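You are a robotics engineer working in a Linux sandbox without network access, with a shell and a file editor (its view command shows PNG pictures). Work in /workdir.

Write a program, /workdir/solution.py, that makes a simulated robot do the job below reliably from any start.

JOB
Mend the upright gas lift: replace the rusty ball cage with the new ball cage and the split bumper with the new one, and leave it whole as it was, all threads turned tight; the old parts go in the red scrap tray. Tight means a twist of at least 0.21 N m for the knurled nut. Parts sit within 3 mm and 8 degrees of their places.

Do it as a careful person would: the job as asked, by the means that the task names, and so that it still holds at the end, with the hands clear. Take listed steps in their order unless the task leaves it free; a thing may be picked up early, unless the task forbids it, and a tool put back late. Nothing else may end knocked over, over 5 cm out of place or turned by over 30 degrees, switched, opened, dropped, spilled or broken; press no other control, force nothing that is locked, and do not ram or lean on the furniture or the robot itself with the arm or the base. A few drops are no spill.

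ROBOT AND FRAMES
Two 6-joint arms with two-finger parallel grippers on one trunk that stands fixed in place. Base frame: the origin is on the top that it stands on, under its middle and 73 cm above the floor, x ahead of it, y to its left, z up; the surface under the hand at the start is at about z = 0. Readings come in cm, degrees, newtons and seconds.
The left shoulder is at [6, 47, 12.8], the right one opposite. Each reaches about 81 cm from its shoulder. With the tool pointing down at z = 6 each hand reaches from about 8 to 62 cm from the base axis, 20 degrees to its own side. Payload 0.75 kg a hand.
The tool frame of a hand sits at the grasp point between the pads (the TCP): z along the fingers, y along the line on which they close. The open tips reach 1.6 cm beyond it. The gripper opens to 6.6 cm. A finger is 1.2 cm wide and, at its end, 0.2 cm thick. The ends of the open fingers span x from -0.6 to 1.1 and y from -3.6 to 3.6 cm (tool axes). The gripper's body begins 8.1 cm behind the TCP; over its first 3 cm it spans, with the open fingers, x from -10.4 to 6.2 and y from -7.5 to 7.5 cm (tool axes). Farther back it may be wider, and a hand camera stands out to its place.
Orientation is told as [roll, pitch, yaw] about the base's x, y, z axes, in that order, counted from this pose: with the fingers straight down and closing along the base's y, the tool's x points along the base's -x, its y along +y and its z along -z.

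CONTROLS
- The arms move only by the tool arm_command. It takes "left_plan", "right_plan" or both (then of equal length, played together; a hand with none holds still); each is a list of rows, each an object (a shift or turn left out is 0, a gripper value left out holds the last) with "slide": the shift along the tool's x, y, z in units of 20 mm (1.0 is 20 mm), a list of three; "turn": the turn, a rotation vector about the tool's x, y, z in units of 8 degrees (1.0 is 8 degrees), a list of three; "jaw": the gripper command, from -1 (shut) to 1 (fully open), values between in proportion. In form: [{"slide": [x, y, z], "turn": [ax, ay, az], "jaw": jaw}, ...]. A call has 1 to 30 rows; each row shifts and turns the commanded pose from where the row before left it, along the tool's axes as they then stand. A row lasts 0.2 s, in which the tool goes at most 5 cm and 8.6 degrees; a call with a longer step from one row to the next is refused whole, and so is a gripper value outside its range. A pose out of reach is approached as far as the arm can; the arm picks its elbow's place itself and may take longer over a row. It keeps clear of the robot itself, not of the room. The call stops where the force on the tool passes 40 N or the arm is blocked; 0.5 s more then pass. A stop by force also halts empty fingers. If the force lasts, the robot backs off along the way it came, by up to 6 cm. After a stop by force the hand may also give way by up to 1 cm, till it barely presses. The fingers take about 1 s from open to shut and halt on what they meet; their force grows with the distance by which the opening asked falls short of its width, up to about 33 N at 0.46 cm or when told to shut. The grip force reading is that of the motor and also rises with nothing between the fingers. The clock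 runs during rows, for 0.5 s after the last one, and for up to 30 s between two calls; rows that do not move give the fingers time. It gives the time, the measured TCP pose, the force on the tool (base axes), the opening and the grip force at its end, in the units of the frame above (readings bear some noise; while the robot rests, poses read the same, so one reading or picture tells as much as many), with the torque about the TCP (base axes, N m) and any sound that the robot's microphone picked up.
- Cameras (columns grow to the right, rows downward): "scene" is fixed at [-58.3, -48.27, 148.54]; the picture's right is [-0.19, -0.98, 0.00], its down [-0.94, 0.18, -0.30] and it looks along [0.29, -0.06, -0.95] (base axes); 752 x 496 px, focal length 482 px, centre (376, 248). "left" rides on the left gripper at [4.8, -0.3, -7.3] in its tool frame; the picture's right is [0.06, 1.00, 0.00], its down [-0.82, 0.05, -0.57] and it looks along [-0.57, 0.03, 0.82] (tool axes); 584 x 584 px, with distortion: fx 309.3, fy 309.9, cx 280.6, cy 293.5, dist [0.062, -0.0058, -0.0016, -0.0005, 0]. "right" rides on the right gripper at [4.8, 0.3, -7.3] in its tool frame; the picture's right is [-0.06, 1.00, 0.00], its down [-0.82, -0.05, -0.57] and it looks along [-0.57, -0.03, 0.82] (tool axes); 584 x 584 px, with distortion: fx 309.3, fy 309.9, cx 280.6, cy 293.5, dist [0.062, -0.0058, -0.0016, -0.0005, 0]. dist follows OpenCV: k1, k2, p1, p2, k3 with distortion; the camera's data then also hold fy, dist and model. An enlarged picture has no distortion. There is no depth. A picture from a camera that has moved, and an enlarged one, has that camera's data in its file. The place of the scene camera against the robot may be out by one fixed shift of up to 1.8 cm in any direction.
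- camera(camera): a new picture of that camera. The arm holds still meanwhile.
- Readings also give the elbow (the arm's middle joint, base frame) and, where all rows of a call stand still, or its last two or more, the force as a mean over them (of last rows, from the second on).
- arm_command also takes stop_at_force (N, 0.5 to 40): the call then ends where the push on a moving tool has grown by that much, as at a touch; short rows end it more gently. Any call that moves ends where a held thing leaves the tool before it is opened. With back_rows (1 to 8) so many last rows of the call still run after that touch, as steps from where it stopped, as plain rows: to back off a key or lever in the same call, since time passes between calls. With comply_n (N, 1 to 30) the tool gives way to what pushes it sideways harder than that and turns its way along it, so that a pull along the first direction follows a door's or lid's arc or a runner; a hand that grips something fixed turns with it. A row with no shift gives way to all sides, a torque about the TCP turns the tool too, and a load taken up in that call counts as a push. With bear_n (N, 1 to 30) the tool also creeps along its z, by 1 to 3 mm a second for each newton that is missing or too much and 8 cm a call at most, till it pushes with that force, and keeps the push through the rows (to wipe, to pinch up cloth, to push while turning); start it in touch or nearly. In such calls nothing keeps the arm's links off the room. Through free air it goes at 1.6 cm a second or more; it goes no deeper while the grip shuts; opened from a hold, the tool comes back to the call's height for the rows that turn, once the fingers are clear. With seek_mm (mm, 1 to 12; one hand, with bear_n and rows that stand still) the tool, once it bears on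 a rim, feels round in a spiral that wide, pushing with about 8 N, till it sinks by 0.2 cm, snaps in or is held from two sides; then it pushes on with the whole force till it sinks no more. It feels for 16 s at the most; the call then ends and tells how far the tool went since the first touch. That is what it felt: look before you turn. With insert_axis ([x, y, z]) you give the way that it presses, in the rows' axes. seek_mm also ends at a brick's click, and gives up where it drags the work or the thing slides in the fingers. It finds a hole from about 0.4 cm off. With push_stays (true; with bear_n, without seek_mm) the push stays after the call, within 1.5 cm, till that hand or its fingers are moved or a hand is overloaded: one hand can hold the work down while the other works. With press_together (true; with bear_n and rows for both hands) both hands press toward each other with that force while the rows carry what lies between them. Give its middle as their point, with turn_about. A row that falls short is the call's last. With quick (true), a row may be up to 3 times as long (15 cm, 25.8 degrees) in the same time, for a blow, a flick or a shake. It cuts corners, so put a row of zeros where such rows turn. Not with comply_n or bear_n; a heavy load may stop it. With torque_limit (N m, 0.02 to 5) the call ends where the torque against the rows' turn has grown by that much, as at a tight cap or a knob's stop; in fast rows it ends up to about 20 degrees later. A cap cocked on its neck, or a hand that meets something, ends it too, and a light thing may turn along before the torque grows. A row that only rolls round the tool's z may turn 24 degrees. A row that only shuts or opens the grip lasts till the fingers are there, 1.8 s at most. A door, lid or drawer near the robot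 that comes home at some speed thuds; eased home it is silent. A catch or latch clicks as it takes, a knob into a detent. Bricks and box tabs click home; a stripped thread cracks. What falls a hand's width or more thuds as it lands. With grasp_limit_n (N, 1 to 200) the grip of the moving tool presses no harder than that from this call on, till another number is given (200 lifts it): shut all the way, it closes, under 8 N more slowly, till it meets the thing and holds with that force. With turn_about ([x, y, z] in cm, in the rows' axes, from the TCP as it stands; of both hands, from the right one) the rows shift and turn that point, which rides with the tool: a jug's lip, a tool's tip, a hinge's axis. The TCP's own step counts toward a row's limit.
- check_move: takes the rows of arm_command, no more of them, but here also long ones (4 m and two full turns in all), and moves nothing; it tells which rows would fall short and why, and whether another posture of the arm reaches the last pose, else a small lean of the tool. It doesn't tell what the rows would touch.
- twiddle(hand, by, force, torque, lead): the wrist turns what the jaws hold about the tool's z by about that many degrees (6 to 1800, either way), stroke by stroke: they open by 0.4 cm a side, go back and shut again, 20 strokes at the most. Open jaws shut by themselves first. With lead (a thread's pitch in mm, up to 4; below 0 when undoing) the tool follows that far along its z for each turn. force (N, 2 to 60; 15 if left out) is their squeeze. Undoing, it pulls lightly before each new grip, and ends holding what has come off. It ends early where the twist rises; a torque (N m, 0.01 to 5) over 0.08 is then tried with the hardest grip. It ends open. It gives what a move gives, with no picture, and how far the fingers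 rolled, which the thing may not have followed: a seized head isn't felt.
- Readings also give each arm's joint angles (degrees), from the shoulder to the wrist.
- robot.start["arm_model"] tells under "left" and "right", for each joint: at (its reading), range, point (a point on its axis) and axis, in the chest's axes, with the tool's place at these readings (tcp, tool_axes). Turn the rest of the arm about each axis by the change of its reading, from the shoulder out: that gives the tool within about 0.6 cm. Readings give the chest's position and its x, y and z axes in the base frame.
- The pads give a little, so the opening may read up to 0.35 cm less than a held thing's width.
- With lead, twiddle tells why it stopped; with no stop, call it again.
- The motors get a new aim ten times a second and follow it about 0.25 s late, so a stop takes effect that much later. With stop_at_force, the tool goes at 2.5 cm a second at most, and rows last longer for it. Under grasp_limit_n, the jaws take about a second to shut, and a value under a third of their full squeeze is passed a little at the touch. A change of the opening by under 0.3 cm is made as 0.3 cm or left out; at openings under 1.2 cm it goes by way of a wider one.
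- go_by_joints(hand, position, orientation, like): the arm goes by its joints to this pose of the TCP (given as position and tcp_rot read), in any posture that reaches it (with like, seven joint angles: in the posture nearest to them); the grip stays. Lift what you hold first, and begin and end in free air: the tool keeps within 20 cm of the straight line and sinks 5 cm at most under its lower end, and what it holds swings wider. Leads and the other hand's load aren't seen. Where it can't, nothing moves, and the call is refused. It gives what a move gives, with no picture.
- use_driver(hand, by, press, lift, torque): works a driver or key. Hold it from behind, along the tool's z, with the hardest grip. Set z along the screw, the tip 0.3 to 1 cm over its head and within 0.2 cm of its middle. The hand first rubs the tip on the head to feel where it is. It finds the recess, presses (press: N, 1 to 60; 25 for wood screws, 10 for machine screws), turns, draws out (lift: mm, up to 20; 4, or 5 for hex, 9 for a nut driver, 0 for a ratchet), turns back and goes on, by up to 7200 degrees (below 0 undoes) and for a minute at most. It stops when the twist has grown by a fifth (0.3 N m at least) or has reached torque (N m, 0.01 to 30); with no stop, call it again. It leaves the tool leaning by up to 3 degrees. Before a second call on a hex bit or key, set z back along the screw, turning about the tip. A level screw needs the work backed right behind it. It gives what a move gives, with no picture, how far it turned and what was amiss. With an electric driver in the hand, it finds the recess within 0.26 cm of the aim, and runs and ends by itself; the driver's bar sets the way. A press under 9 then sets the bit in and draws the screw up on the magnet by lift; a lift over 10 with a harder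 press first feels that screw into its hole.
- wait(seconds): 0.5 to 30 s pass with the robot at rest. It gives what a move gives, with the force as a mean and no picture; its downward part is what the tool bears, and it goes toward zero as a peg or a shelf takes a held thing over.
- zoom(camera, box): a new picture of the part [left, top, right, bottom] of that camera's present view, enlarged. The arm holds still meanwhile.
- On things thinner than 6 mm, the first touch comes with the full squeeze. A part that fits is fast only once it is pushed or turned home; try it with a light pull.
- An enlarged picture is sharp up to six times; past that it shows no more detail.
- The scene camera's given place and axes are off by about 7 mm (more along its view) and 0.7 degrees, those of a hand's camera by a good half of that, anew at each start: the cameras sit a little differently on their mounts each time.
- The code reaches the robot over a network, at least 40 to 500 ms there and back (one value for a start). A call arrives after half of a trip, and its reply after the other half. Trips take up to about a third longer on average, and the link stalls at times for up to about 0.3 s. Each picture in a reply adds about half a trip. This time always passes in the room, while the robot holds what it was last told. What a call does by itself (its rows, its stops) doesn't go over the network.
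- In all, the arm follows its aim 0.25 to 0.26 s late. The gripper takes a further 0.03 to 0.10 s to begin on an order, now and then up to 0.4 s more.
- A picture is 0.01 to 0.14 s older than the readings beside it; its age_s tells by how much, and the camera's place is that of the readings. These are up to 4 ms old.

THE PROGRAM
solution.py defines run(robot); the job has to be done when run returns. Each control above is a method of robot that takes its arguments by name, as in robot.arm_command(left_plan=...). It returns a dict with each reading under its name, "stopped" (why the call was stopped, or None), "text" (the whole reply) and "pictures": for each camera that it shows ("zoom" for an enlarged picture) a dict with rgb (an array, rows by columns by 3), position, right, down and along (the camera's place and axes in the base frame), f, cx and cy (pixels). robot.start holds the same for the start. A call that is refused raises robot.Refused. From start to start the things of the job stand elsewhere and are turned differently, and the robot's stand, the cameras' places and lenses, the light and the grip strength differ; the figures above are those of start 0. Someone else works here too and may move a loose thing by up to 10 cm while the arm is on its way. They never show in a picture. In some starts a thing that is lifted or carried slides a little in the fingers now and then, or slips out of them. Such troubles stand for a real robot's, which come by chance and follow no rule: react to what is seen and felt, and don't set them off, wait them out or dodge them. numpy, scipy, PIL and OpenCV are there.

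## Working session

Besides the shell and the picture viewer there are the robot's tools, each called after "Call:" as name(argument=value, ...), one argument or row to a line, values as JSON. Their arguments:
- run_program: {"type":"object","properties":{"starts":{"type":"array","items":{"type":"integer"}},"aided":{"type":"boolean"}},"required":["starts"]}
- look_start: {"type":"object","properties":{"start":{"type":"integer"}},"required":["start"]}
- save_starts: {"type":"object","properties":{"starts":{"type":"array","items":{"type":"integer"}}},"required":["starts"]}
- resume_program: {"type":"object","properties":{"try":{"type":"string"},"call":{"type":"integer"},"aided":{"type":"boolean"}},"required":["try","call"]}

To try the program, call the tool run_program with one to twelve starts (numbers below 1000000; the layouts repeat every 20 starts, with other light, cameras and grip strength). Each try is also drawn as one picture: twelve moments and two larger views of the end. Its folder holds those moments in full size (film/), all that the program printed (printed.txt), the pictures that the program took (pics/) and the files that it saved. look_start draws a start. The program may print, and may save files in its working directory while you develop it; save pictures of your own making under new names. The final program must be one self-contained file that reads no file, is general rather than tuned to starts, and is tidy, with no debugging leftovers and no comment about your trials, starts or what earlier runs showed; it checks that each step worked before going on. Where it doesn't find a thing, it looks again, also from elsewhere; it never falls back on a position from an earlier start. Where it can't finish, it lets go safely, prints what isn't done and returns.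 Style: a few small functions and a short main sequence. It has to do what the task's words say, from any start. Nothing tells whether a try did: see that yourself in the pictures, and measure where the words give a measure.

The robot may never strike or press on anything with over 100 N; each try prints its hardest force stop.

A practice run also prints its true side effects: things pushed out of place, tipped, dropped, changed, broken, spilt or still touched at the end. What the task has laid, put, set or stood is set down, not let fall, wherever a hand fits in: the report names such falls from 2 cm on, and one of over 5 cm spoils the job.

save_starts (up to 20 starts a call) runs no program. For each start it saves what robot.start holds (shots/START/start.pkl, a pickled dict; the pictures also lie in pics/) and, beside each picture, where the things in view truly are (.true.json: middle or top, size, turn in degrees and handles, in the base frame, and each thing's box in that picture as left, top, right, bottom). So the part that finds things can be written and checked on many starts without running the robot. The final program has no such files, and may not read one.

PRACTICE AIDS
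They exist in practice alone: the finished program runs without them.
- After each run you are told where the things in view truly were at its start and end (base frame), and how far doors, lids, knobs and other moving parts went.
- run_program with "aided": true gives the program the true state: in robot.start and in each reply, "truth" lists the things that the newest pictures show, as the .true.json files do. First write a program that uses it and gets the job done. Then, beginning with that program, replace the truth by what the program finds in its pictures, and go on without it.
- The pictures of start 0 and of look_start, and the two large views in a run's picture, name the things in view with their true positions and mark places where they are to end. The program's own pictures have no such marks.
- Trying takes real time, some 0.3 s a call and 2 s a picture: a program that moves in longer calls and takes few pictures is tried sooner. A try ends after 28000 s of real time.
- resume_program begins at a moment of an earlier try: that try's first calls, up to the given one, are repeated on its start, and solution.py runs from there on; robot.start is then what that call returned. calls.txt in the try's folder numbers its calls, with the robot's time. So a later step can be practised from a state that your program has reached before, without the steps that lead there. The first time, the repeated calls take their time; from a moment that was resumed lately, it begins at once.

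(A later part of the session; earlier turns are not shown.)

```bash
cd /workdir && cat build.sh && wc -l src/*.py solution.py && cat src/a_head.py src/b_vision.py src/c_find.py
```

```text
#!/bin/bash
cd /workdir
if [ "$1" = final ]; then cat src/[a-f]_*.py | grep -v '#D$' > solution.py; else cat src/[a-f]_*.py src/z_debug.py > solution.py; fi
python3 -m py_compile solution.py && wc -l solution.py
    68 src/a_head.py
   162 src/b_vision.py
   100 src/c_find.py
   210 src/d_arm.py
   213 src/e_bench.py
   357 src/f_job.py
    54 src/z_debug.py
  1164 solution.py
  2328 total
"""Mends the upright gas lift: swaps its split bumper and rusty ball cage for the new ones.

All places are measured by fitting the edges of simple models to the hand cameras' pictures.
Lengths are in cm, angles in degrees. A part's place is the middle of its underside.
"""
from contextlib import suppress

import cv2
import numpy as np
from scipy.optimize import least_squares
from scipy.spatial.transform import Rotation

UP = np.array([0.0, 0.0, 1.0])
LEVEL = np.eye(3)
TOOL_DOWN = np.diag([-1.0, 1.0, -1.0])
RIM = np.array([[np.cos(angle), np.sin(angle), 0] for angle in np.radians(np.arange(0, 360, 5))])
WORKSPACE = (0, 62), (-55, 60)
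JOINTS = [0, 1, 3, 4, 5, 6]
TIP = 1.6  # from the tool point to the fingertips
PAD = 0.3  # from the tool point to the middle of the pads
OPEN = 6.6
WRIST = 20.0  # from the wrist to the tool point
REACH = 59.0  # from the shoulder to the wrist
STROKE = 165  # the last joint turns this far to either side

# Shapes are stacks of drums: (radius, bottom, top, rounding, bore).
STAND = [(6, 0.1, 1.6, 0.2, 0), (2.6, 1.4, 4.75, 0.2, 0), (1.4, 4.75, 12.35, 0, 0), (0.5, 12.5, 16.7, 0, 0), (0.4, 16.8, 18.1, 0, 0)]
WASHER = [(1.3, 0, 0.6, 0, 0.55)]
CAGE = [(1.3, 0.12, 0.68, 0, 0.55)]
BUMPER = [(1.25, 0, 1.8, 0, 0.55)]
TUBE = [(2.5, 0, 10.8, 0, 0.55)]
NUT = [(1.48, 0.4, 1.3, 0, 0.43)]
ROD_TIP = 18.2
SHOULDER = 16.8
HANDOVER = -9, -14  # where the arms pass parts to each other: ahead of the stand, and toward the fitting arm
THREAD = 0.75  # how far the nut travels on the thread
TIGHT = 0.33  # N m, beyond what the wrist's own friction reads


class Setback(Exception):
    """A step that went wrong and may be tried again."""


def spin(vector):
    return Rotation.from_rotvec(vector, degrees=True).as_matrix()


def turn_between(start, end):
    return Rotation.from_matrix(end @ start.T).as_rotvec(degrees=True)


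def attitude(roll=0.0, pitch=0.0, yaw=0.0):
    return Rotation.from_euler("xyz", [roll, pitch, yaw], degrees=True).as_matrix() @ TOOL_DOWN


def righting(axis):
    """The least turn that makes this axis point up."""
    return Rotation.align_vectors([UP], [axis])[0].as_matrix()


def bearing(vector):
    return np.degrees(np.arctan2(vector[1], vector[0]))


def level_distance(a, b):
    return np.linalg.norm(a[..., :2] - b[..., :2], axis=-1)


class View:
    """A picture together with the pose of the camera that took it."""

    def __init__(self, picture, eye, axes, board):
        self.rgb, self.eye, self.axes, self.board = picture["rgb"], eye, axes, board
        self.focal = np.array([picture["f"], picture.get("fy", picture["f"])])
        self.centre = np.array([picture["cx"], picture["cy"]]) - 0.5
        self.dist = np.array(picture.get("dist", np.zeros(5)), float)
        self.smooth = cv2.GaussianBlur(self.rgb.astype(np.float32) / 255, (0, 0), 0.7)
        self.masked = np.zeros(self.rgb.shape[:2], np.uint8)

    def project(self, points):
        local = (points - self.eye) @ self.axes
        depth = np.maximum(local[..., 2], 0.35 * np.linalg.norm(local, axis=-1))
        x, y = local[..., 0] / depth, local[..., 1] / depth
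        k1, k2, p1, p2, k3 = self.dist
        rr = x * x + y * y
        gain = 1 + rr * (k1 + rr * (k2 + rr * k3))
        bent = [x * gain + 2 * p1 * x * y + p2 * (rr + 2 * x * x), y * gain + 2 * p2 * x * y + p1 * (rr + 2 * y * y)]
        return np.stack(bent, -1) * self.focal + self.centre

    def sample(self, pixels, image=None, border=0):
        pixels = pixels.astype(np.float32)
        image = self.smooth if image is None else image
        return cv2.remap(image, pixels[..., 0], pixels[..., 1], cv2.INTER_LINEAR, borderValue=border)

    def sees(self, pixels):
        return self.sample(pixels, self.masked, 255) == 0

    def tones(self, pixels):
        """Logarithms of the colours at these pixels, against the board's colour."""
        return np.log(self.sample(pixels) + 0.02) - self.board

    def plan(self, height, cell):
        """The level plane at this height, seen from above: its points, their tones, and which of them are in view."""
        x, y = np.meshgrid(*(np.arange(*span, cell) for span in WORKSPACE), indexing="ij")
        points = np.dstack([x, y, np.full_like(x, height)])
        pixels = self.project(points)
        return points, self.tones(pixels), self.sees(pixels)

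    def normals(self, points, tangents):
        pixels = self.project(points)
        along = self.project(points + 0.01 * tangents) - pixels
        along /= np.linalg.norm(along, axis=-1, keepdims=True) + 1e-9
        return pixels, along[..., ::-1] * [1, -1]

    def edges(self, pixels, normals, reach):
        """The strongest edge near each pixel along its normal: its place, its strength, and whether it is in view."""
        steps = np.arange(-reach - 1, reach + 1.01, 0.5)
        line = pixels[:, None] + normals[:, None] * steps[:, None]
        colours = self.sample(line)
        slope = np.linalg.norm(colours[:, 2:] - colours[:, :-2], axis=2)
        before, here, after = slope[:, :-2], slope[:, 1:-1], slope[:, 2:]
        peaks = here * ((here >= before) & (here >= after))
        best = np.arange(len(pixels)), np.argmax(peaks * np.exp(-0.5 * (steps[2:-2] / reach) ** 2), 1)
        bend = np.minimum(before[best] - 2 * here[best] + after[best], -1e-9)
        shift = steps[2:-2][best[1]] + np.clip(0.25 * (before[best] - after[best]) / bend, -0.25, 0.25)
        return pixels + normals * shift[:, None], peaks[best], self.sees(line).all(1)


def hidden(points, eye, radius, low, high):
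    """Which points an upright cylinder on the z axis hides from the eye."""
    ray = eye - points
    ends = (np.array([[low + 0.02], [high]]) - points[:, 2]) / ray[:, 2]
    first, last = np.maximum(ends.min(0), 1e-3), np.minimum(ends.max(0), 1)
    nearest = np.clip(-(points[:, :2] * ray[:, :2]).sum(1) / (ray[:, :2] ** 2).sum(1), first, last)
    return (last > first) & (np.linalg.norm(points[:, :2] + nearest[:, None] * ray[:, :2], axis=1) < radius)


def outline(shape, eye):
    """Points and tangents of the visible edges of a stack of drums (radius, bottom, top, rounding, bore)."""
    out, around = RIM, np.cross(UP, RIM)
    points, tangents = [], []
    for index, (radius, low, high, rounding, bore) in enumerate(shape):
        facing = out @ eye > radius
        found = []
        for height, side, keep in ((high, 1, ~facing | (rounding == 0)), (low, -1, facing)):
            core = out * (radius - rounding) + UP * (height - side * rounding)
            ray = eye - core
            slant = np.clip(side * (np.arctan2(ray[:, 2], (ray * out).sum(1)) - np.pi / 2), 0, np.pi / 2)[:, None]
            found.append(((core + rounding * (out * np.cos(slant) + side * UP * np.sin(slant)))[keep], around[keep]))
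        if bore:
            found.append(((out * bore + UP * high)[::2], around[::2]))
        if np.hypot(*eye[:2]) > radius:
            heights = np.arange(low + rounding + 0.1, high - rounding - 0.05, 0.25)
            for side in (1, -1):
                angle = np.arctan2(eye[1], eye[0]) + side * np.arccos(radius / np.hypot(*eye[:2]))
                flank = radius * np.array([np.cos(angle), np.sin(angle), 0]) + heights[:, None] * UP
                found.append((flank, np.tile(UP, (len(flank), 1))))
        for edge, tangent in found:
            shown = np.ones(len(edge), bool)
            for other, drum in enumerate(shape):
                if other != index:
                    shown &= ~hidden(edge, eye, drum[0] + 0.04, drum[1], drum[2])
            points.append(edge[shown])
            tangents.append(tangent[shown])
    return np.vstack(points), np.vstack(tangents)


def finger_edges(gap, lengths):
    """Outer edge, tip and inner edge of each finger in the tool frame, as (start, direction, stations)."""
    for side in (1, -1):
        mirror = np.array([1, side, 1])
        yield np.array([0.815, gap / 2 + 0.38, TIP]) * mirror, np.array([0.19, 0.476, -1]) * mirror, lengths
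        yield np.array([0.815, gap / 2, TIP]) * mirror, np.array([-0.94, 0, 0]), np.linspace(0.15, 0.85, len(lengths))
        yield np.array([-0.125, gap / 2, TIP]) * mirror, np.array([-0.39, 0.115, -1]) * mirror, lengths


def finger_outline(gap):
    edges = list(finger_edges(gap, np.linspace(0.15, 1.5, 22)))
    return (np.vstack([start + at[:, None] * way for start, way, at in edges]),
            np.vstack([np.tile(way, (len(at), 1)) for _, way, at in edges]))


def fit(view, model, place, axes, spread, reaches=(8, 5, 3, 2, 2)):
    """Moves a model's edges onto the picture's. spread: doubt of its turn (degrees) and shift (cm), in its own axes.
    Returns its place, its axes, and the share of its edges in view that match."""
    state, spread = np.zeros(6), np.array(spread, float)

    def posed(change):
        return place + axes @ change[3:], axes @ spin(change[:3])

    def pixels_at(change):
        origin, frame = posed(change)
        return view.project(origin + points @ frame.T)

    for reach in reaches:
        origin, frame = posed(state)
        points, tangents = model(frame.T @ (view.eye - origin))
        pixels, normals = view.normals(origin + points @ frame.T, tangents @ frame.T)
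        targets, strength, seen = view.edges(pixels, normals, reach)
        slopes = np.array([((pixels_at(state + step) - pixels) * normals).sum(1) for step in np.eye(6) * 1e-3]).T * 1e3
        for _ in range(4):
            miss = ((pixels_at(state) - targets) * normals).sum(1)
            weight = seen * np.clip(strength / 0.04 - 0.2, 0, 1) / (1 + (miss / (0.3 * reach)) ** 2) ** 2
            normal = slopes.T @ (weight[:, None] * slopes) + np.diag(spread ** -2)
            state -= np.linalg.solve(normal, slopes.T @ (weight * miss) + state / spread ** 2)
    good = seen & (abs(miss) < 1) & (strength > 0.012)
    return *posed(state), good.sum() / max(seen.sum(), 0.5 * len(seen))


def best_shift(view, model, place, axes, shifts, turns=None):
    """Of many shifts (and small turns) of a model, the index of the one whose edges cross most contrast."""
    points, tangents = model(axes.T @ (view.eye - place))
    keep = slice(None, None, max(1, len(points) // 150))
    arms, tangents = points[keep] @ axes.T, tangents[keep] @ axes.T
    _, normals = view.normals(place + arms, tangents)
    moved = place + arms + shifts[:, None]
    if turns is not None:
        moved = moved + np.cross(np.radians(turns)[:, None], arms)
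    pixels = view.project(moved)
    contrast = np.linalg.norm(view.sample(pixels + 2 * normals) - view.sample(pixels - 2 * normals), axis=2)
    inside = view.sees(pixels + 2 * normals) & view.sees(pixels - 2 * normals)
    return np.argmax((np.sqrt(np.minimum(contrast, 0.3)) * inside).sum(1))


def grid(*spans):
    """All combinations of values within each (half width, step)."""
    axes = [np.arange(-round(half / step), round(half / step) + 1) * step for half, step in spans]
    return np.stack(np.meshgrid(*axes, indexing="ij"), -1).reshape(-1, len(spans))


def solid(shape):
    return lambda eye: outline(shape, eye)


def best_fit(view, shape, starts, axes, spread):
    return max((fit(view, solid(shape), start, axes, spread, (5, 3, 2, 2)) for start in starts), key=lambda found: found[2])


def locate(view, shape, place, span=0.0, lean=0.01, rise=0.5):
    """Fits an upright shape that stands within the span of this place."""
    starts = [place]
    if span:
        shifts = grid((span, span / 15), (span, span / 15), (0, 1))
        starts.append(place + shifts[best_shift(view, solid(shape), place, LEVEL, shifts)])
    return best_fit(view, shape, starts, LEVEL, [lean, lean, 0.01, 1, 1, rise])


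def first_sight(view, shape, place):
    """Fits the stand in a picture whose camera pose is several degrees off."""
    place = locate(view, shape[:1], place, span=4, rise=2)[0]
    turns = grid((8, 0.5), (8, 0.5), (0, 1))
    axes = spin(turns[best_shift(view, solid(shape), place, LEVEL, 0 * turns, turns)])
    return fit(view, solid(shape), place, axes, [3, 3, 0.01, 1, 1, 1])


def green_foot(view):
    """The rough place of the stand's green foot, or None."""
    points, tones, seen = view.plan(2.8, 0.25)
    greenness = tones[..., 1] - tones[..., 0]
    green = seen & (greenness - np.median(greenness[seen]) > 0.33)
    disc = cv2.getStructuringElement(cv2.MORPH_ELLIPSE, (49, 49)).astype(np.float32)
    share = cv2.filter2D(green.astype(np.float32), -1, disc / disc.sum())
    return points.reshape(-1, 3)[share.argmax()] - 1.6 * UP if share.max() > 0.25 else None


def circles(view, radius, height, count=8):
    """The likeliest middles of level circles of this radius at this height."""
    cell = 0.1
    points, tones, seen = view.plan(height, cell)
    gx, gy = (cv2.Sobel(tones, -1, *order) / 8 for order in ((0, 1), (1, 0)))
    strength = (gx * gx + gy * gy).sum(2) + 0.03 ** 2
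    seen = cv2.erode(seen.astype(np.uint8), np.ones((5, 5), np.uint8))
    x, y = np.meshgrid(*[np.arange(-int(radius / cell) - 3, int(radius / cell) + 4) * cell] * 2, indexing="ij")
    rim, angle = np.exp(-0.5 * ((np.hypot(x, y) - radius) / cell) ** 2), 2 * np.arctan2(y, x)
    score = sum(cv2.filter2D(seen * field.sum(2) / strength, -1, rim * wave(angle) / rim.sum())
                for field, wave in ((gx * gx - gy * gy, np.cos), (2 * gx * gy, np.sin)))
    peaks = (score == cv2.dilate(score, np.ones((21, 21), np.uint8))) & (score > 0.25)
    return points[peaks][np.argsort(-score[peaks])[:count]]


def top_tone(view, shape, place, axes=LEVEL):
    """The typical tone of a part's top face."""
    radius, _, top, _, bore = shape[0]
    points = RIM * (bore + (radius - bore) * np.array([0.2, 0.5, 0.8]))[:, None, None] + top * UP
    return np.median(view.tones(view.project(place + points @ axes.T)), axis=(0, 1))


def stack_height(view, radius, stand):
    """How high the topmost ring of this radius stands on the rod, by the far half of its rim."""
    def far_rim(eye):
        shown = (RIM @ eye < 0.3 * np.hypot(*eye[:2])) & ~hidden(RIM * radius, eye, 0.6, -1, 3)
        return RIM[shown] * radius, np.cross(UP, RIM)[shown]

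    places = stand + 15 * UP + grid((0.04, 0.04), (0.04, 0.04), (3, 0.05))
    middle = places.mean(0)
    return (places[best_shift(view, far_rim, middle, LEVEL, places - middle)] - stand)[2]


def bare_board(view, height, cell):
    """Which cells of the plan show nothing but the board."""
    _, tones, seen = view.plan(height, cell)
    hue = np.linalg.norm(np.diff(cv2.GaussianBlur(tones, (0, 0), 1), axis=2), axis=2)
    grain = abs(cv2.GaussianBlur(tones.mean(2), (0, 0), 1) - cv2.GaussianBlur(tones.mean(2), (0, 0), 4))
    return seen & (hue < 0.13) & (grain < 0.07) & (tones.mean(2) > -0.6)


def is_red(tones):
    return (tones[..., 0] - tones[..., 1] > 0.45) & (tones[..., 1] - tones[..., 2] < 0.1)


def red_round(view, place):
    """Whether the picture shows red all round this place."""
    pixels = view.project(place + 2.1 * RIM)[None]
    seen = view.sees(pixels)
    return seen.mean() > 0.4 and is_red(view.tones(pixels))[seen].mean() > 0.75


def red_tray(view, height):
    """The middle of the tray's rim at this height and its long direction, or None unless all of it is in view."""
    cell = 0.2
    points, tones, seen = view.plan(height, cell)
    red = (seen & is_red(tones)).astype(np.uint8)
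    for contour in cv2.findContours(red, cv2.RETR_EXTERNAL, cv2.CHAIN_APPROX_SIMPLE)[0]:
        corners = cv2.boxPoints(cv2.minAreaRect(contour))[:, ::-1] * cell + points[0, 0, :2]
        short, long = sorted(np.diff(corners[:3], axis=0), key=np.linalg.norm)
        if 8 < np.linalg.norm(short) < 12.5 and 12.5 < np.linalg.norm(long) < 17:
            return np.r_[corners.mean(0), height], np.r_[long / np.linalg.norm(long), 0]
    return None
```

```bash
cd /workdir && cat src/d_arm.py src/e_bench.py
```

```text
class Arm:
    """One arm: its kinematics, the calibration of its joints and camera, and motion against joint friction."""

    FRICTION = np.array([0.28, 0.58, 0.45, 0.15, 0.15, 0.4])

    def __init__(self, robot, hand):
        self.robot, self.hand = robot, hand
        model, chest = robot.start["arm_model"][hand], np.array(robot.start["chest position"])
        self.home = np.array(model["at"])[JOINTS]
        self.pivots = np.array(model["point"])[JOINTS] + chest
        self.hinges = np.array(model["axis"])[JOINTS]
        self.home_pose = np.array(model["tcp"]) + chest, Rotation.from_matrix(np.array(model["tool_axes"]).T).as_matrix()
        self.shoulder = self.pivots[1]
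        self.side = np.sign(self.shoulder[1])
        self.offset = np.zeros(6)
        self.sag = np.array([0, -0.35, -0.05, 0.2, 0, 0])
        self.board = np.zeros(3, np.float32)
        self.part = self.last_part = self.hold = None
        self.read(robot.start)
        self.aim, self.wanted = self.angles.copy(), self.axes
        picture = robot.start["pictures"][hand]
        lens = Rotation.from_matrix(np.array([picture["right"], picture["down"], picture["along"]]).T).as_matrix()
        self.mount = self.axes.T @ (picture["position"] - self.place), self.axes.T @ lens

    def forward(self, angles):
        axes, shift, hinges, pivots = np.eye(3), np.zeros(3), [], []
        for hinge, pivot, turn in zip(self.hinges, self.pivots, spin(self.hinges * (angles - self.home)[:, None])):
            hinges.append(axes @ hinge)
            pivots.append(axes @ pivot + shift)
            shift, axes = shift + axes @ (pivot - turn @ pivot), axes @ turn
        place = axes @ self.home_pose[0] + shift
        jacobian = np.vstack([np.radians(np.cross(hinges, place - np.array(pivots))).T, np.array(hinges).T])
        return place, axes @ self.home_pose[1], jacobian

    def inverse(self, place, axes, angles):
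        for _ in range(40):
            at, frame, jacobian = self.forward(angles)
            miss = np.r_[place - at, turn_between(frame, axes)]
            if abs(miss).max() < 1e-4:
                return angles
            step = np.linalg.lstsq(jacobian, miss, rcond=None)[0]
            angles = angles + step * min(1, 15 / abs(step).max())
        raise Setback("a place is out of the arm's reach")

    def within_reach(self, place, axes):
        """This place, drawn in toward the shoulder as far as the arm needs."""
        wrist = place - WRIST * axes[:, 2] - self.shoulder
        share = np.sqrt(REACH ** 2 - wrist[2] ** 2) / np.hypot(*wrist[:2])
        return place - np.r_[wrist[:2], 0] * max(0, 1 - share)

    def last_joint(self, place, axes):
        """About the angle of the last joint in this pose, anticlockwise from above."""
        toward = place - WRIST * axes[:, 2] - self.shoulder
        return (bearing(np.cross(axes[:, 1], UP)) - bearing(toward) + 180) % 360 - 180

    def reaches(self, place, axes):
        return np.allclose(self.within_reach(place, axes), place) and abs(self.last_joint(place, axes)) < STROKE - 10

    def read(self, reply):
        self.reply = reply
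        rough = np.array(reply[self.hand + "_joint angles"])[JOINTS]
        self.angles = self.inverse(np.array(reply[self.hand + "_position"]), attitude(*reply[self.hand + "_tcp_rot"]), rough)
        self.place, self.axes = self.forward(self.angles + self.offset)[:2]
        self.gap, self.twist = reply[self.hand + "_finger_gap"], reply[self.hand + "_moment"][2]

    def command(self, rows, **options):
        """Plays rows. Returns why the call was stopped, or None."""
        self.read(self.robot.arm_command(**{self.hand + "_plan": rows}, **options))
        if self.reply["stopped"]:
            self.aim = self.angles.copy()
        return self.reply["stopped"]

    def send(self, aims):
        """Plays a list of joint aims as rows."""
        for first in range(0, len(aims), 30):
            rows, (place, axes, _) = [], self.forward(self.aim)
            for self.aim in aims[first:first + 30]:
                at, frame, _ = self.forward(self.aim)
                rows.append({"slide": (axes.T @ (at - place) / 2).tolist(), "turn": (axes.T @ turn_between(axes, frame) / 8).tolist()})
                place, axes = at, frame
            if self.command(rows):
                raise Setback(self.reply["stopped"])

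    def move(self, place, axes=None, step=2.5, learn=True):
        """Goes in a straight line, leading each joint by its friction."""
        self.wanted = self.wanted if axes is None else axes
        turn = turn_between(self.axes, self.wanted)
        count = int(np.ceil(max(np.linalg.norm(place - self.place) / step, np.linalg.norm(turn) / 6, 1)))
        shares = np.arange(1, count + 1) / count
        if count > 2:
            shares = np.r_[shares[:-1], 1 - 0.5 / count, 1 - 0.15 / count, 1]
        path, angles = [], self.angles + self.offset
        for share in shares:
            angles = self.inverse(self.place + share * (place - self.place), spin(share * turn) @ self.axes, angles)
            path.append(angles - self.offset)
        start, anchor, way, aims = self.angles, self.angles, np.zeros(6), []
        for angles in path:
            moving = abs(angles - anchor) > 0.08
            way, anchor = np.where(moving, np.sign(angles - anchor), way), np.where(moving, angles, anchor)
            aims.append(angles + self.sag + way * self.FRICTION)
        self.send(aims + aims[-1:])
        if learn:
            self.sag = self.sag + 0.4 * ((way != 0) & (abs(self.angles - start) > 0.3)) * np.clip(path[-1] - self.angles, -0.6, 0.6)

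    def settle(self, place, sideways=0.06, upward=0.1):
        """Nudges the three big joints till the tool is at the place and stays there with them relaxed. False if it doesn't."""
        sag, relaxed = self.sag, False
        for _ in range(14):
            miss = place - self.place
            there = np.hypot(*miss[:2]) < sideways * (1 + relaxed / 2) and abs(miss[2]) < upward * (1 + relaxed / 2)
            if there and relaxed:
                return True
            jacobian = self.forward(self.angles + self.offset)[2]
            nudge = np.r_[np.linalg.solve(jacobian[:3, :3], miss), 0, 0, 0] * (not there)
            way = np.sign(nudge) * (abs(nudge) > [0.04, 0.08, 0.1, 1, 1, 1])
            goal, relaxed = self.angles + nudge * abs(way), there
            self.send([np.r_[(goal + self.sag + way * self.FRICTION)[:3], self.aim[3:]]] * 2)
            self.sag = self.sag + 0.4 * abs(way) * np.clip(goal - self.angles, -0.4, 0.4)
        P('   unsettled', place - self.place)  #D
        self.sag = sag
        return False

    def roll(self, angle, step=23.9, **options):
        """Turns the last joint alone to this angle, anticlockwise from above. Returns why it was stopped, or None."""
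        start = self.side * self.aim[5]
        count = int(np.ceil(abs(angle - start) / step)) or 1
        self.aim = np.r_[self.aim[:5], self.side * angle]
        stopped = self.command([{"turn": [0, 0, (start - angle) / count / 8]}] * count, **options)
        self.wanted = self.wanted @ spin(UP * (start - self.side * self.aim[5]))
        return stopped

    def jaws(self, gap, force=200):
        if gap == 0 or abs(gap - self.gap) > 0.2:
            self.command([{"jaw": min(1.0, 2 * gap / OPEN - 1)}], grasp_limit_n=force)

    def grips(self, part):
        return abs(self.gap + 0.12 - 2 * part.radius) < 0.35

    def take(self, part, place):
        """Notes that the fingers hold this part, which stands upright at this place."""
        frame = spin(UP * bearing(np.cross(self.axes[:, 1], UP)))
        self.part = self.last_part = part
        self.hold = self.axes.T @ (place - self.place) * [1, 0, 1], self.axes.T @ frame

    def holding_at(self, place, axes):
        """The tool pose, near this attitude, that puts the held part upright at this place."""
        axes = righting(axes @ self.hold[1][:, 2]) @ axes
        return place - axes @ self.hold[0], axes

    def held_place(self):
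        return self.place + self.axes @ self.hold[0]

    def see_held(self, view):
        """Measures how the part lies in the fingers, where it may have slid or tipped, and masks it in the picture."""
        part = self.part
        if not self.grips(part):
            raise Setback(part.name + " has left the fingers")
        for slips, tip in (([0], 0), (np.arange(-1, 1.1, 0.25), 0), *(([-0.3, 0, 0.3], tip) for tip in (-15, 15, -30, 30))):
            starts = [self.held_place() + slip * self.axes[:, 2] for slip in slips]
            place, axes, match = best_fit(view, part.shape, starts, self.axes @ self.hold[1] @ spin([0, tip, 0]), [0.15, 3, 0.01, 1, 1, 0.5])
            P('   held', part.name, self.axes.T @ (place - self.place), 'lean', (self.axes.T @ axes)[:2, 2] * 57.3, match, len(slips), tip)  #D
            if match > (0.8 if len(slips) == 1 else 0.6):
                break
        else:
            raise Setback(part.name + " lies askew in the fingers")
        self.hold = self.axes.T @ (place - self.place), self.axes.T @ axes
        rim = RIM * (part.radius + 0.1)
        corners = view.project(place + np.vstack([rim, rim + part.height * UP]) @ axes.T)
        cv2.fillConvexPoly(view.masked, cv2.convexHull(corners.round().astype(np.int32)), 255)

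    def look(self):
        picture = self.robot.camera(camera=self.hand)["pictures"][self.hand]
        view = View(picture, self.place + self.axes @ self.mount[0], self.axes @ self.mount[1], self.board)
        edges = [start + at[:, None] * way for start, way, at in finger_edges(self.gap, np.linspace(0, 7, 8))]
        for outer, tip, inner in (edges[:3], edges[3:]):
            corners = view.project(self.place + np.vstack([outer[::-1], tip[:1], inner]) @ self.axes.T)
            cv2.fillPoly(view.masked, [corners.round().astype(np.int32)], 255)
        view.masked = cv2.dilate(view.masked, np.ones((5, 5), np.uint8))
        return view

    def calibrate_camera(self):
        """Finds where the camera sits against the open fingers, from their outline in its picture."""
        view = self.look()
        view.masked[:] = 0
        edges = finger_outline(self.gap)
        shifts = grid((1.4, 0.1), (1.2, 0.1), (1.4, 0.2)) @ self.axes.T
        place = self.place + shifts[best_shift(view, lambda eye: edges, self.place, self.axes, shifts)]
        place, axes, match = fit(view, lambda eye: edges, place, self.axes, [0.8] * 3 + [1] * 3, (5, 3, 2, 2))
        P(self.hand, 'mount', match, axes.T @ (view.eye - place))  #D
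        if match > 0.8:
            self.mount = axes.T @ (view.eye - place), axes.T @ view.axes
        return match > 0.8

    def calibrate_joints(self, sights, known):
        """Finds the joint offsets that make all sights (angles, point, axis) agree on one point of an upright axis."""
        def misses(guess):
            parts = [guess[:6] / [0.8, 0.8, 0.8, 3, 3, 3]] + ([] if known is None else [(guess[6:] - known) / 0.2])
            for angles, point, axis in sights:
                place, axes, _ = self.forward(angles + guess[:6])
                parts += [(place + axes @ point - guess[6:]) / 0.07, (axes @ axis)[:2] / np.radians(0.15)]
            return np.concatenate(parts)

        place, axes, _ = self.forward(sights[0][0] + self.offset)
        found = least_squares(misses, np.r_[self.offset, place + axes @ sights[0][1]], loss="soft_l1").x
        P(self.hand, 'cal', found, 'res %.2f' % abs(misses(found)[6:]).max())  #D
        self.offset = found[:6]
        self.read(self.reply)
        return found[6:]


class Part:
    """A ring-shaped part: its shape, how high the fingertips take it, its height on the stand, and its top's tone."""

    def __init__(self, name, shape, grip, seat, tone):
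        self.name, self.shape, self.grip, self.seat, self.tone = name, shape, grip, seat, np.array(tone)
        self.radius, self.height = shape[0][0], shape[0][2]
        self.opening = min(OPEN, 2 * self.radius + 1.4)
        self.squeeze = 8 if shape is BUMPER else 200
        self.hollow = self.height - 0.5 if shape is TUBE else 0
        self.place = None

    def seated(self):
        return [(radius, low + self.seat, high + self.seat, *rest) for radius, low, high, *rest in self.shape]

    def grasp(self, place, axes):
        """The tool pose in which the fingers take the part at this place."""
        return place + (self.grip + 0.45 * abs(axes[2, 0])) * UP - axes @ [0 if self.shape is NUT else PAD, 0, TIP], axes

    def spotted(self, view, place, span, rise=0.5, least=0.55):
        """The part's place, if the picture shows it within the span of this one; else None."""
        place, _, match = locate(view, self.shape, place, span, rise=rise)
        off = top_tone(view, self.shape, place) - self.tone
        P('   spotted?', self.name, place, match, 'tone', off + self.tone, 'dist %.0f' % np.linalg.norm(place - view.eye)) if match > .7 or span != .4 else 0  #D
        return place if match > least and np.linalg.norm(np.diff(off)) < 0.45 and abs(off.mean()) < 0.7 else None


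def clearance(place, axes, gap, discs):
    """The room between the hand in this pose and each of these discs (x, y, z, radius)."""
    x, y, z = ((discs[:, :3] - place) @ axes).T
    rise = TIP + 0.8 - z
    fingers = [0.13 + 0.39 * rise, 0.82 + 0.19 * rise, gap / 2 + 0.38 + 0.476 * rise]
    back, front, side = np.where(rise > 9.7, [[10.4], [6.2], [7.5]], fingers)
    room = np.hypot(np.maximum(0, np.maximum(-back - x, x - front)), np.maximum(0, abs(y) - side)) - discs[:, 3]
    return np.where(rise > 0, room, 9)


class Bench:
    """What is known of the work place: where the stand, the tray, the loose parts and the bare board are."""

    CELL = 0.25

    def __init__(self, robot, stack, loose):
        self.fitter, self.helper = Arm(robot, "left"), Arm(robot, "right")
        self.stack, self.loose = list(stack), list(loose)
        self.stand = self.tray = self.busy = None
        self.bare = False

    def other(self, arm):
        return self.helper if arm is self.fitter else self.fitter

    def shape(self):
        return STAND + [drum for part in self.stack for drum in part.seated()]

    def lying(self, but=None):
        return [part for part in self.loose if part.place is not None and part is not but]

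    def obstacles(self, but=None):
        """Discs (x, y, z, radius) that fill the stand and the loose parts."""
        things = [(part.place, part.shape) for part in self.lying(but)] + [(self.stand, self.shape())]
        return np.array([[*(place + z * UP), radius] for place, shape in things for radius, low, high, *_ in shape
                         for z in np.arange(high, low, -1.0)])

    def cells(self, chosen):
        """The places on the board of every other chosen cell of its plan."""
        cells = np.argwhere(chosen[::2, ::2]) * 2 * self.CELL + [span[0] for span in WORKSPACE]
        return np.c_[cells, np.full(len(cells), self.stand[2])]

    def approach(self, arm, part, place, tilt=0, pose=None):
        """A tool pose in which the arm can hold the part at this place, clear of the others and of pegs and the like; or None."""
        discs, clutter = self.obstacles(but=part), self.cells(~self.bare)
        discs = discs[(discs[:, 2] > place[2] + 0.3) | (level_distance(discs, place) > discs[:, 3])]
        clutter = clutter[abs(level_distance(clutter, place) - part.radius - 3) < 2.1]
        clutter = np.c_[clutter + 2 * UP, np.full(len(clutter), 0.2)]
        costs = []
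        for yaw in range(-170, 190, 10):
            at, axes = (pose or part.grasp)(place, attitude(0, tilt, yaw))
            if arm.reaches(at + 4 * UP, axes) and clearance(at, axes, part.opening, discs).min() > 1 - abs(tilt) / 60:
                costs.append((np.maximum(0, 0.7 - clearance(at, axes, part.opening, clutter)).sum() + abs(yaw) / 40, (at, axes)))
        return min(costs, key=lambda cost: cost[0], default=(0, None))[1]

    def use(self, arm):
        """Gives this arm the room: the other one goes aside."""
        if arm is not self.busy:
            self.rest(self.other(arm))
            self.busy = arm

    def rest(self, arm):
        self.travel(arm, np.array([arm.shoulder[0] + 16, arm.shoulder[1] * 0.72, 27]), attitude())

    def travel(self, arm, place, axes):
        """Goes up, across and down; over the stand's height unless the low way is clear."""
        hang = (arm.part.grip if arm.part else 0) * UP
        height, turn = max(arm.place[2], place[2]), np.linalg.norm(turn_between(arm.axes, axes))
        way, discs = np.linspace([*arm.place[:2], height], [*place[:2], height], 25), self.obstacles()
        if turn > 35 or any(clearance(at - hang, turned, OPEN, discs).min() < 2 for at in way for turned in (arm.axes, axes)):
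            height = max(height, self.stand[2] + ROD_TIP + TIP + hang[2] + 1.3)
        if height > arm.place[2] + 0.5:
            arm.move(arm.within_reach(np.r_[arm.place[:2], height], arm.wanted))
        if abs(arm.last_joint(place, axes) - arm.side * arm.angles[5]) > 80:
            arm.roll(arm.last_joint(place, axes))
        if height > place[2] + 0.5:
            arm.move(arm.within_reach(np.r_[place[:2], height], axes), axes)
        arm.move(arm.within_reach(place, axes), axes)

    def find_stand(self):
        """Finds the stand roughly, and gives its work to the nearer arm."""
        for yaw in (None, 60, -60):
            for arm in (self.fitter, self.helper):
                if yaw:
                    arm.move(np.array([22, arm.side * 20, 29]), attitude(yaw=yaw))
                view = arm.look()
                foot = green_foot(view)
                if foot is not None:
                    stand, _, match = first_sight(view, self.shape(), foot)
                    if match > 0.5:
                        self.stand = stand
                        self.fitter, self.helper = sorted((arm, self.other(arm)), key=lambda arm: level_distance(arm.shoulder, stand))
                        return
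        raise Setback("the stand is nowhere to be seen")

    def calibrate(self, arm):
        """Calibrates the camera on the fingers, then the joints on the upright stand."""
        self.use(arm)
        axes = attitude(yaw=0 if arm is self.fitter else bearing(self.stand - arm.shoulder))
        known = None if arm is self.fitter else self.stand + 12 * UP
        stand, sights, mounted = self.stand, [], False
        for back, aside, height in ((2, 0, 28), (4, 6, 24), (4, -5, 24), (1, 0, 23.5), (3, 3, 27), (0, -3, 26), (6, 0, 25)):
            arm.move(arm.within_reach(stand + axes @ [back, aside, -height], axes), axes)
            mounted = mounted or arm.calibrate_camera()
            view = arm.look()
            place, frame, match = fit(view, solid(self.shape()), stand, LEVEL, [1, 1, 0.01, 1, 1, 1], (14, 8, 5, 3, 2, 2))
            if not sights or match < 0.7:
                place, frame, match = first_sight(view, self.shape(), stand)
            P(arm.hand, 'sight', place, turn_between(LEVEL, frame), match)  #D
            if mounted and match > 0.65:
                sights.append((arm.angles, arm.axes.T @ (place + 12 * frame[:, 2] - arm.place), arm.axes.T @ frame[:, 2]))
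                stand = arm.calibrate_joints(sights, known) - 12 * UP
                around = view.project(place + 7.5 * RIM)[None]
                arm.board = np.median((view.tones(around) + view.board)[view.sees(around)], axis=0)
            if len(sights) == 4:
                self.stand = stand if known is None else self.stand
                return
        raise Setback(f"the {arm.hand} camera doesn't show the stand and the fingers well enough")

    def views(self, arm):
        """Pictures of this arm's side of the bench, from one place after another."""
        self.use(arm)
        for ahead, aside, yaw in ((-6, 17, 0), (8, 15, 0), (-15, 5, 0), (-3, 17, 80), (-3, 17, -80), (-15, 28, 0), (8, 32, 0)):
            self.travel(arm, self.stand + [ahead, arm.side * aside, 23], attitude(yaw=yaw))
            yield arm.look()

    def lost(self):
        return [part for part in self.loose if part.place is None and part not in (self.fitter.part, self.helper.part)]

    def missing(self):
        return [part.name for part in self.lost()] + ["the scrap tray"] * (self.tray is None)

    def note(self, view):
        """Notes the bare board, and whatever is missing and shows in this picture."""
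        self.bare = self.bare | bare_board(view, self.stand[2], self.CELL)
        self.tray = self.tray or red_tray(view, self.stand[2] + 3)
        for part in self.lost():
            for middle in circles(view, part.radius, self.stand[2] + part.height):
                if part.place is None and all(level_distance(middle, other.place) > 1.8 for other in self.lying()):
                    place = part.spotted(view, middle - part.height * UP, span=0.4, rise=1.5, least=0.72)
                    if place is not None and abs(place[2] - self.stand[2]) < 2.5:
                        part.place = place

    def search(self):
        """Looks round till nothing is missing."""
        for arm in (self.busy, self.other(self.busy)):
            views = self.views(arm)
            while self.missing() and (view := next(views, None)):
                self.note(view)
        if self.missing():
            raise Setback(" and ".join(self.missing()) + " cannot be found")

    def free_spot(self, arm, wish, takers):
        """A roomy spot of bare board near the wish, where the arm can put its part and the takers can get it."""
        part, room = arm.part, cv2.distanceTransform(self.bare.astype(np.uint8), cv2.DIST_L2, 3) * self.CELL
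        spots, room = self.cells(room >= 0), room[::2, ::2].ravel()
        free = (room > part.radius + 0.8) & (level_distance(spots, self.stand) > 11.5)
        for other in self.lying():
            free &= level_distance(spots, other.place) > part.radius + other.radius + 2.5
        cost = level_distance(spots, wish) + 6 * np.maximum(0, 3.6 - room)
        for spot in spots[free][np.argsort(cost[free])]:
            pose = self.approach(arm, part, spot, pose=arm.holding_at)
            if pose and all(self.approach(taker, part, spot) for taker in takers):
                return spot, pose[1]
        raise Setback("there is no free spot for " + part.name)

    def in_tray(self, place):
        middle, along = self.tray
        return abs((place - middle) @ along) < 6.5 and abs((place - middle) @ np.cross(UP, along)) < 4.5

    def see_stand(self, view):
        """Measures the stand's place anew."""
        for span in (0, 1.5):
            place, _, match = locate(view, self.shape(), self.stand, span, lean=0.1)
            P('   stand', place, match)  #D
            if match > 0.6:
                self.stand = place
                return
        raise Setback("the stand is not where it was")

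    def on_top(self, view, part):
        """Whether the stack ends with this part's top."""
        over = stack_height(view, part.radius, self.stand) - part.seat - part.height
        P('   on top', part.name, over)  #D
        pickle.dump((view.rgb, view.eye, view.axes, view.focal, view.centre, view.dist, view.board, view.masked, self.stand, part.name, [p.name for p in self.stack]), open('dbg/top%03d.pkl' % REC.n, 'wb'))  #D
        return -0.25 < over < 0.42
```

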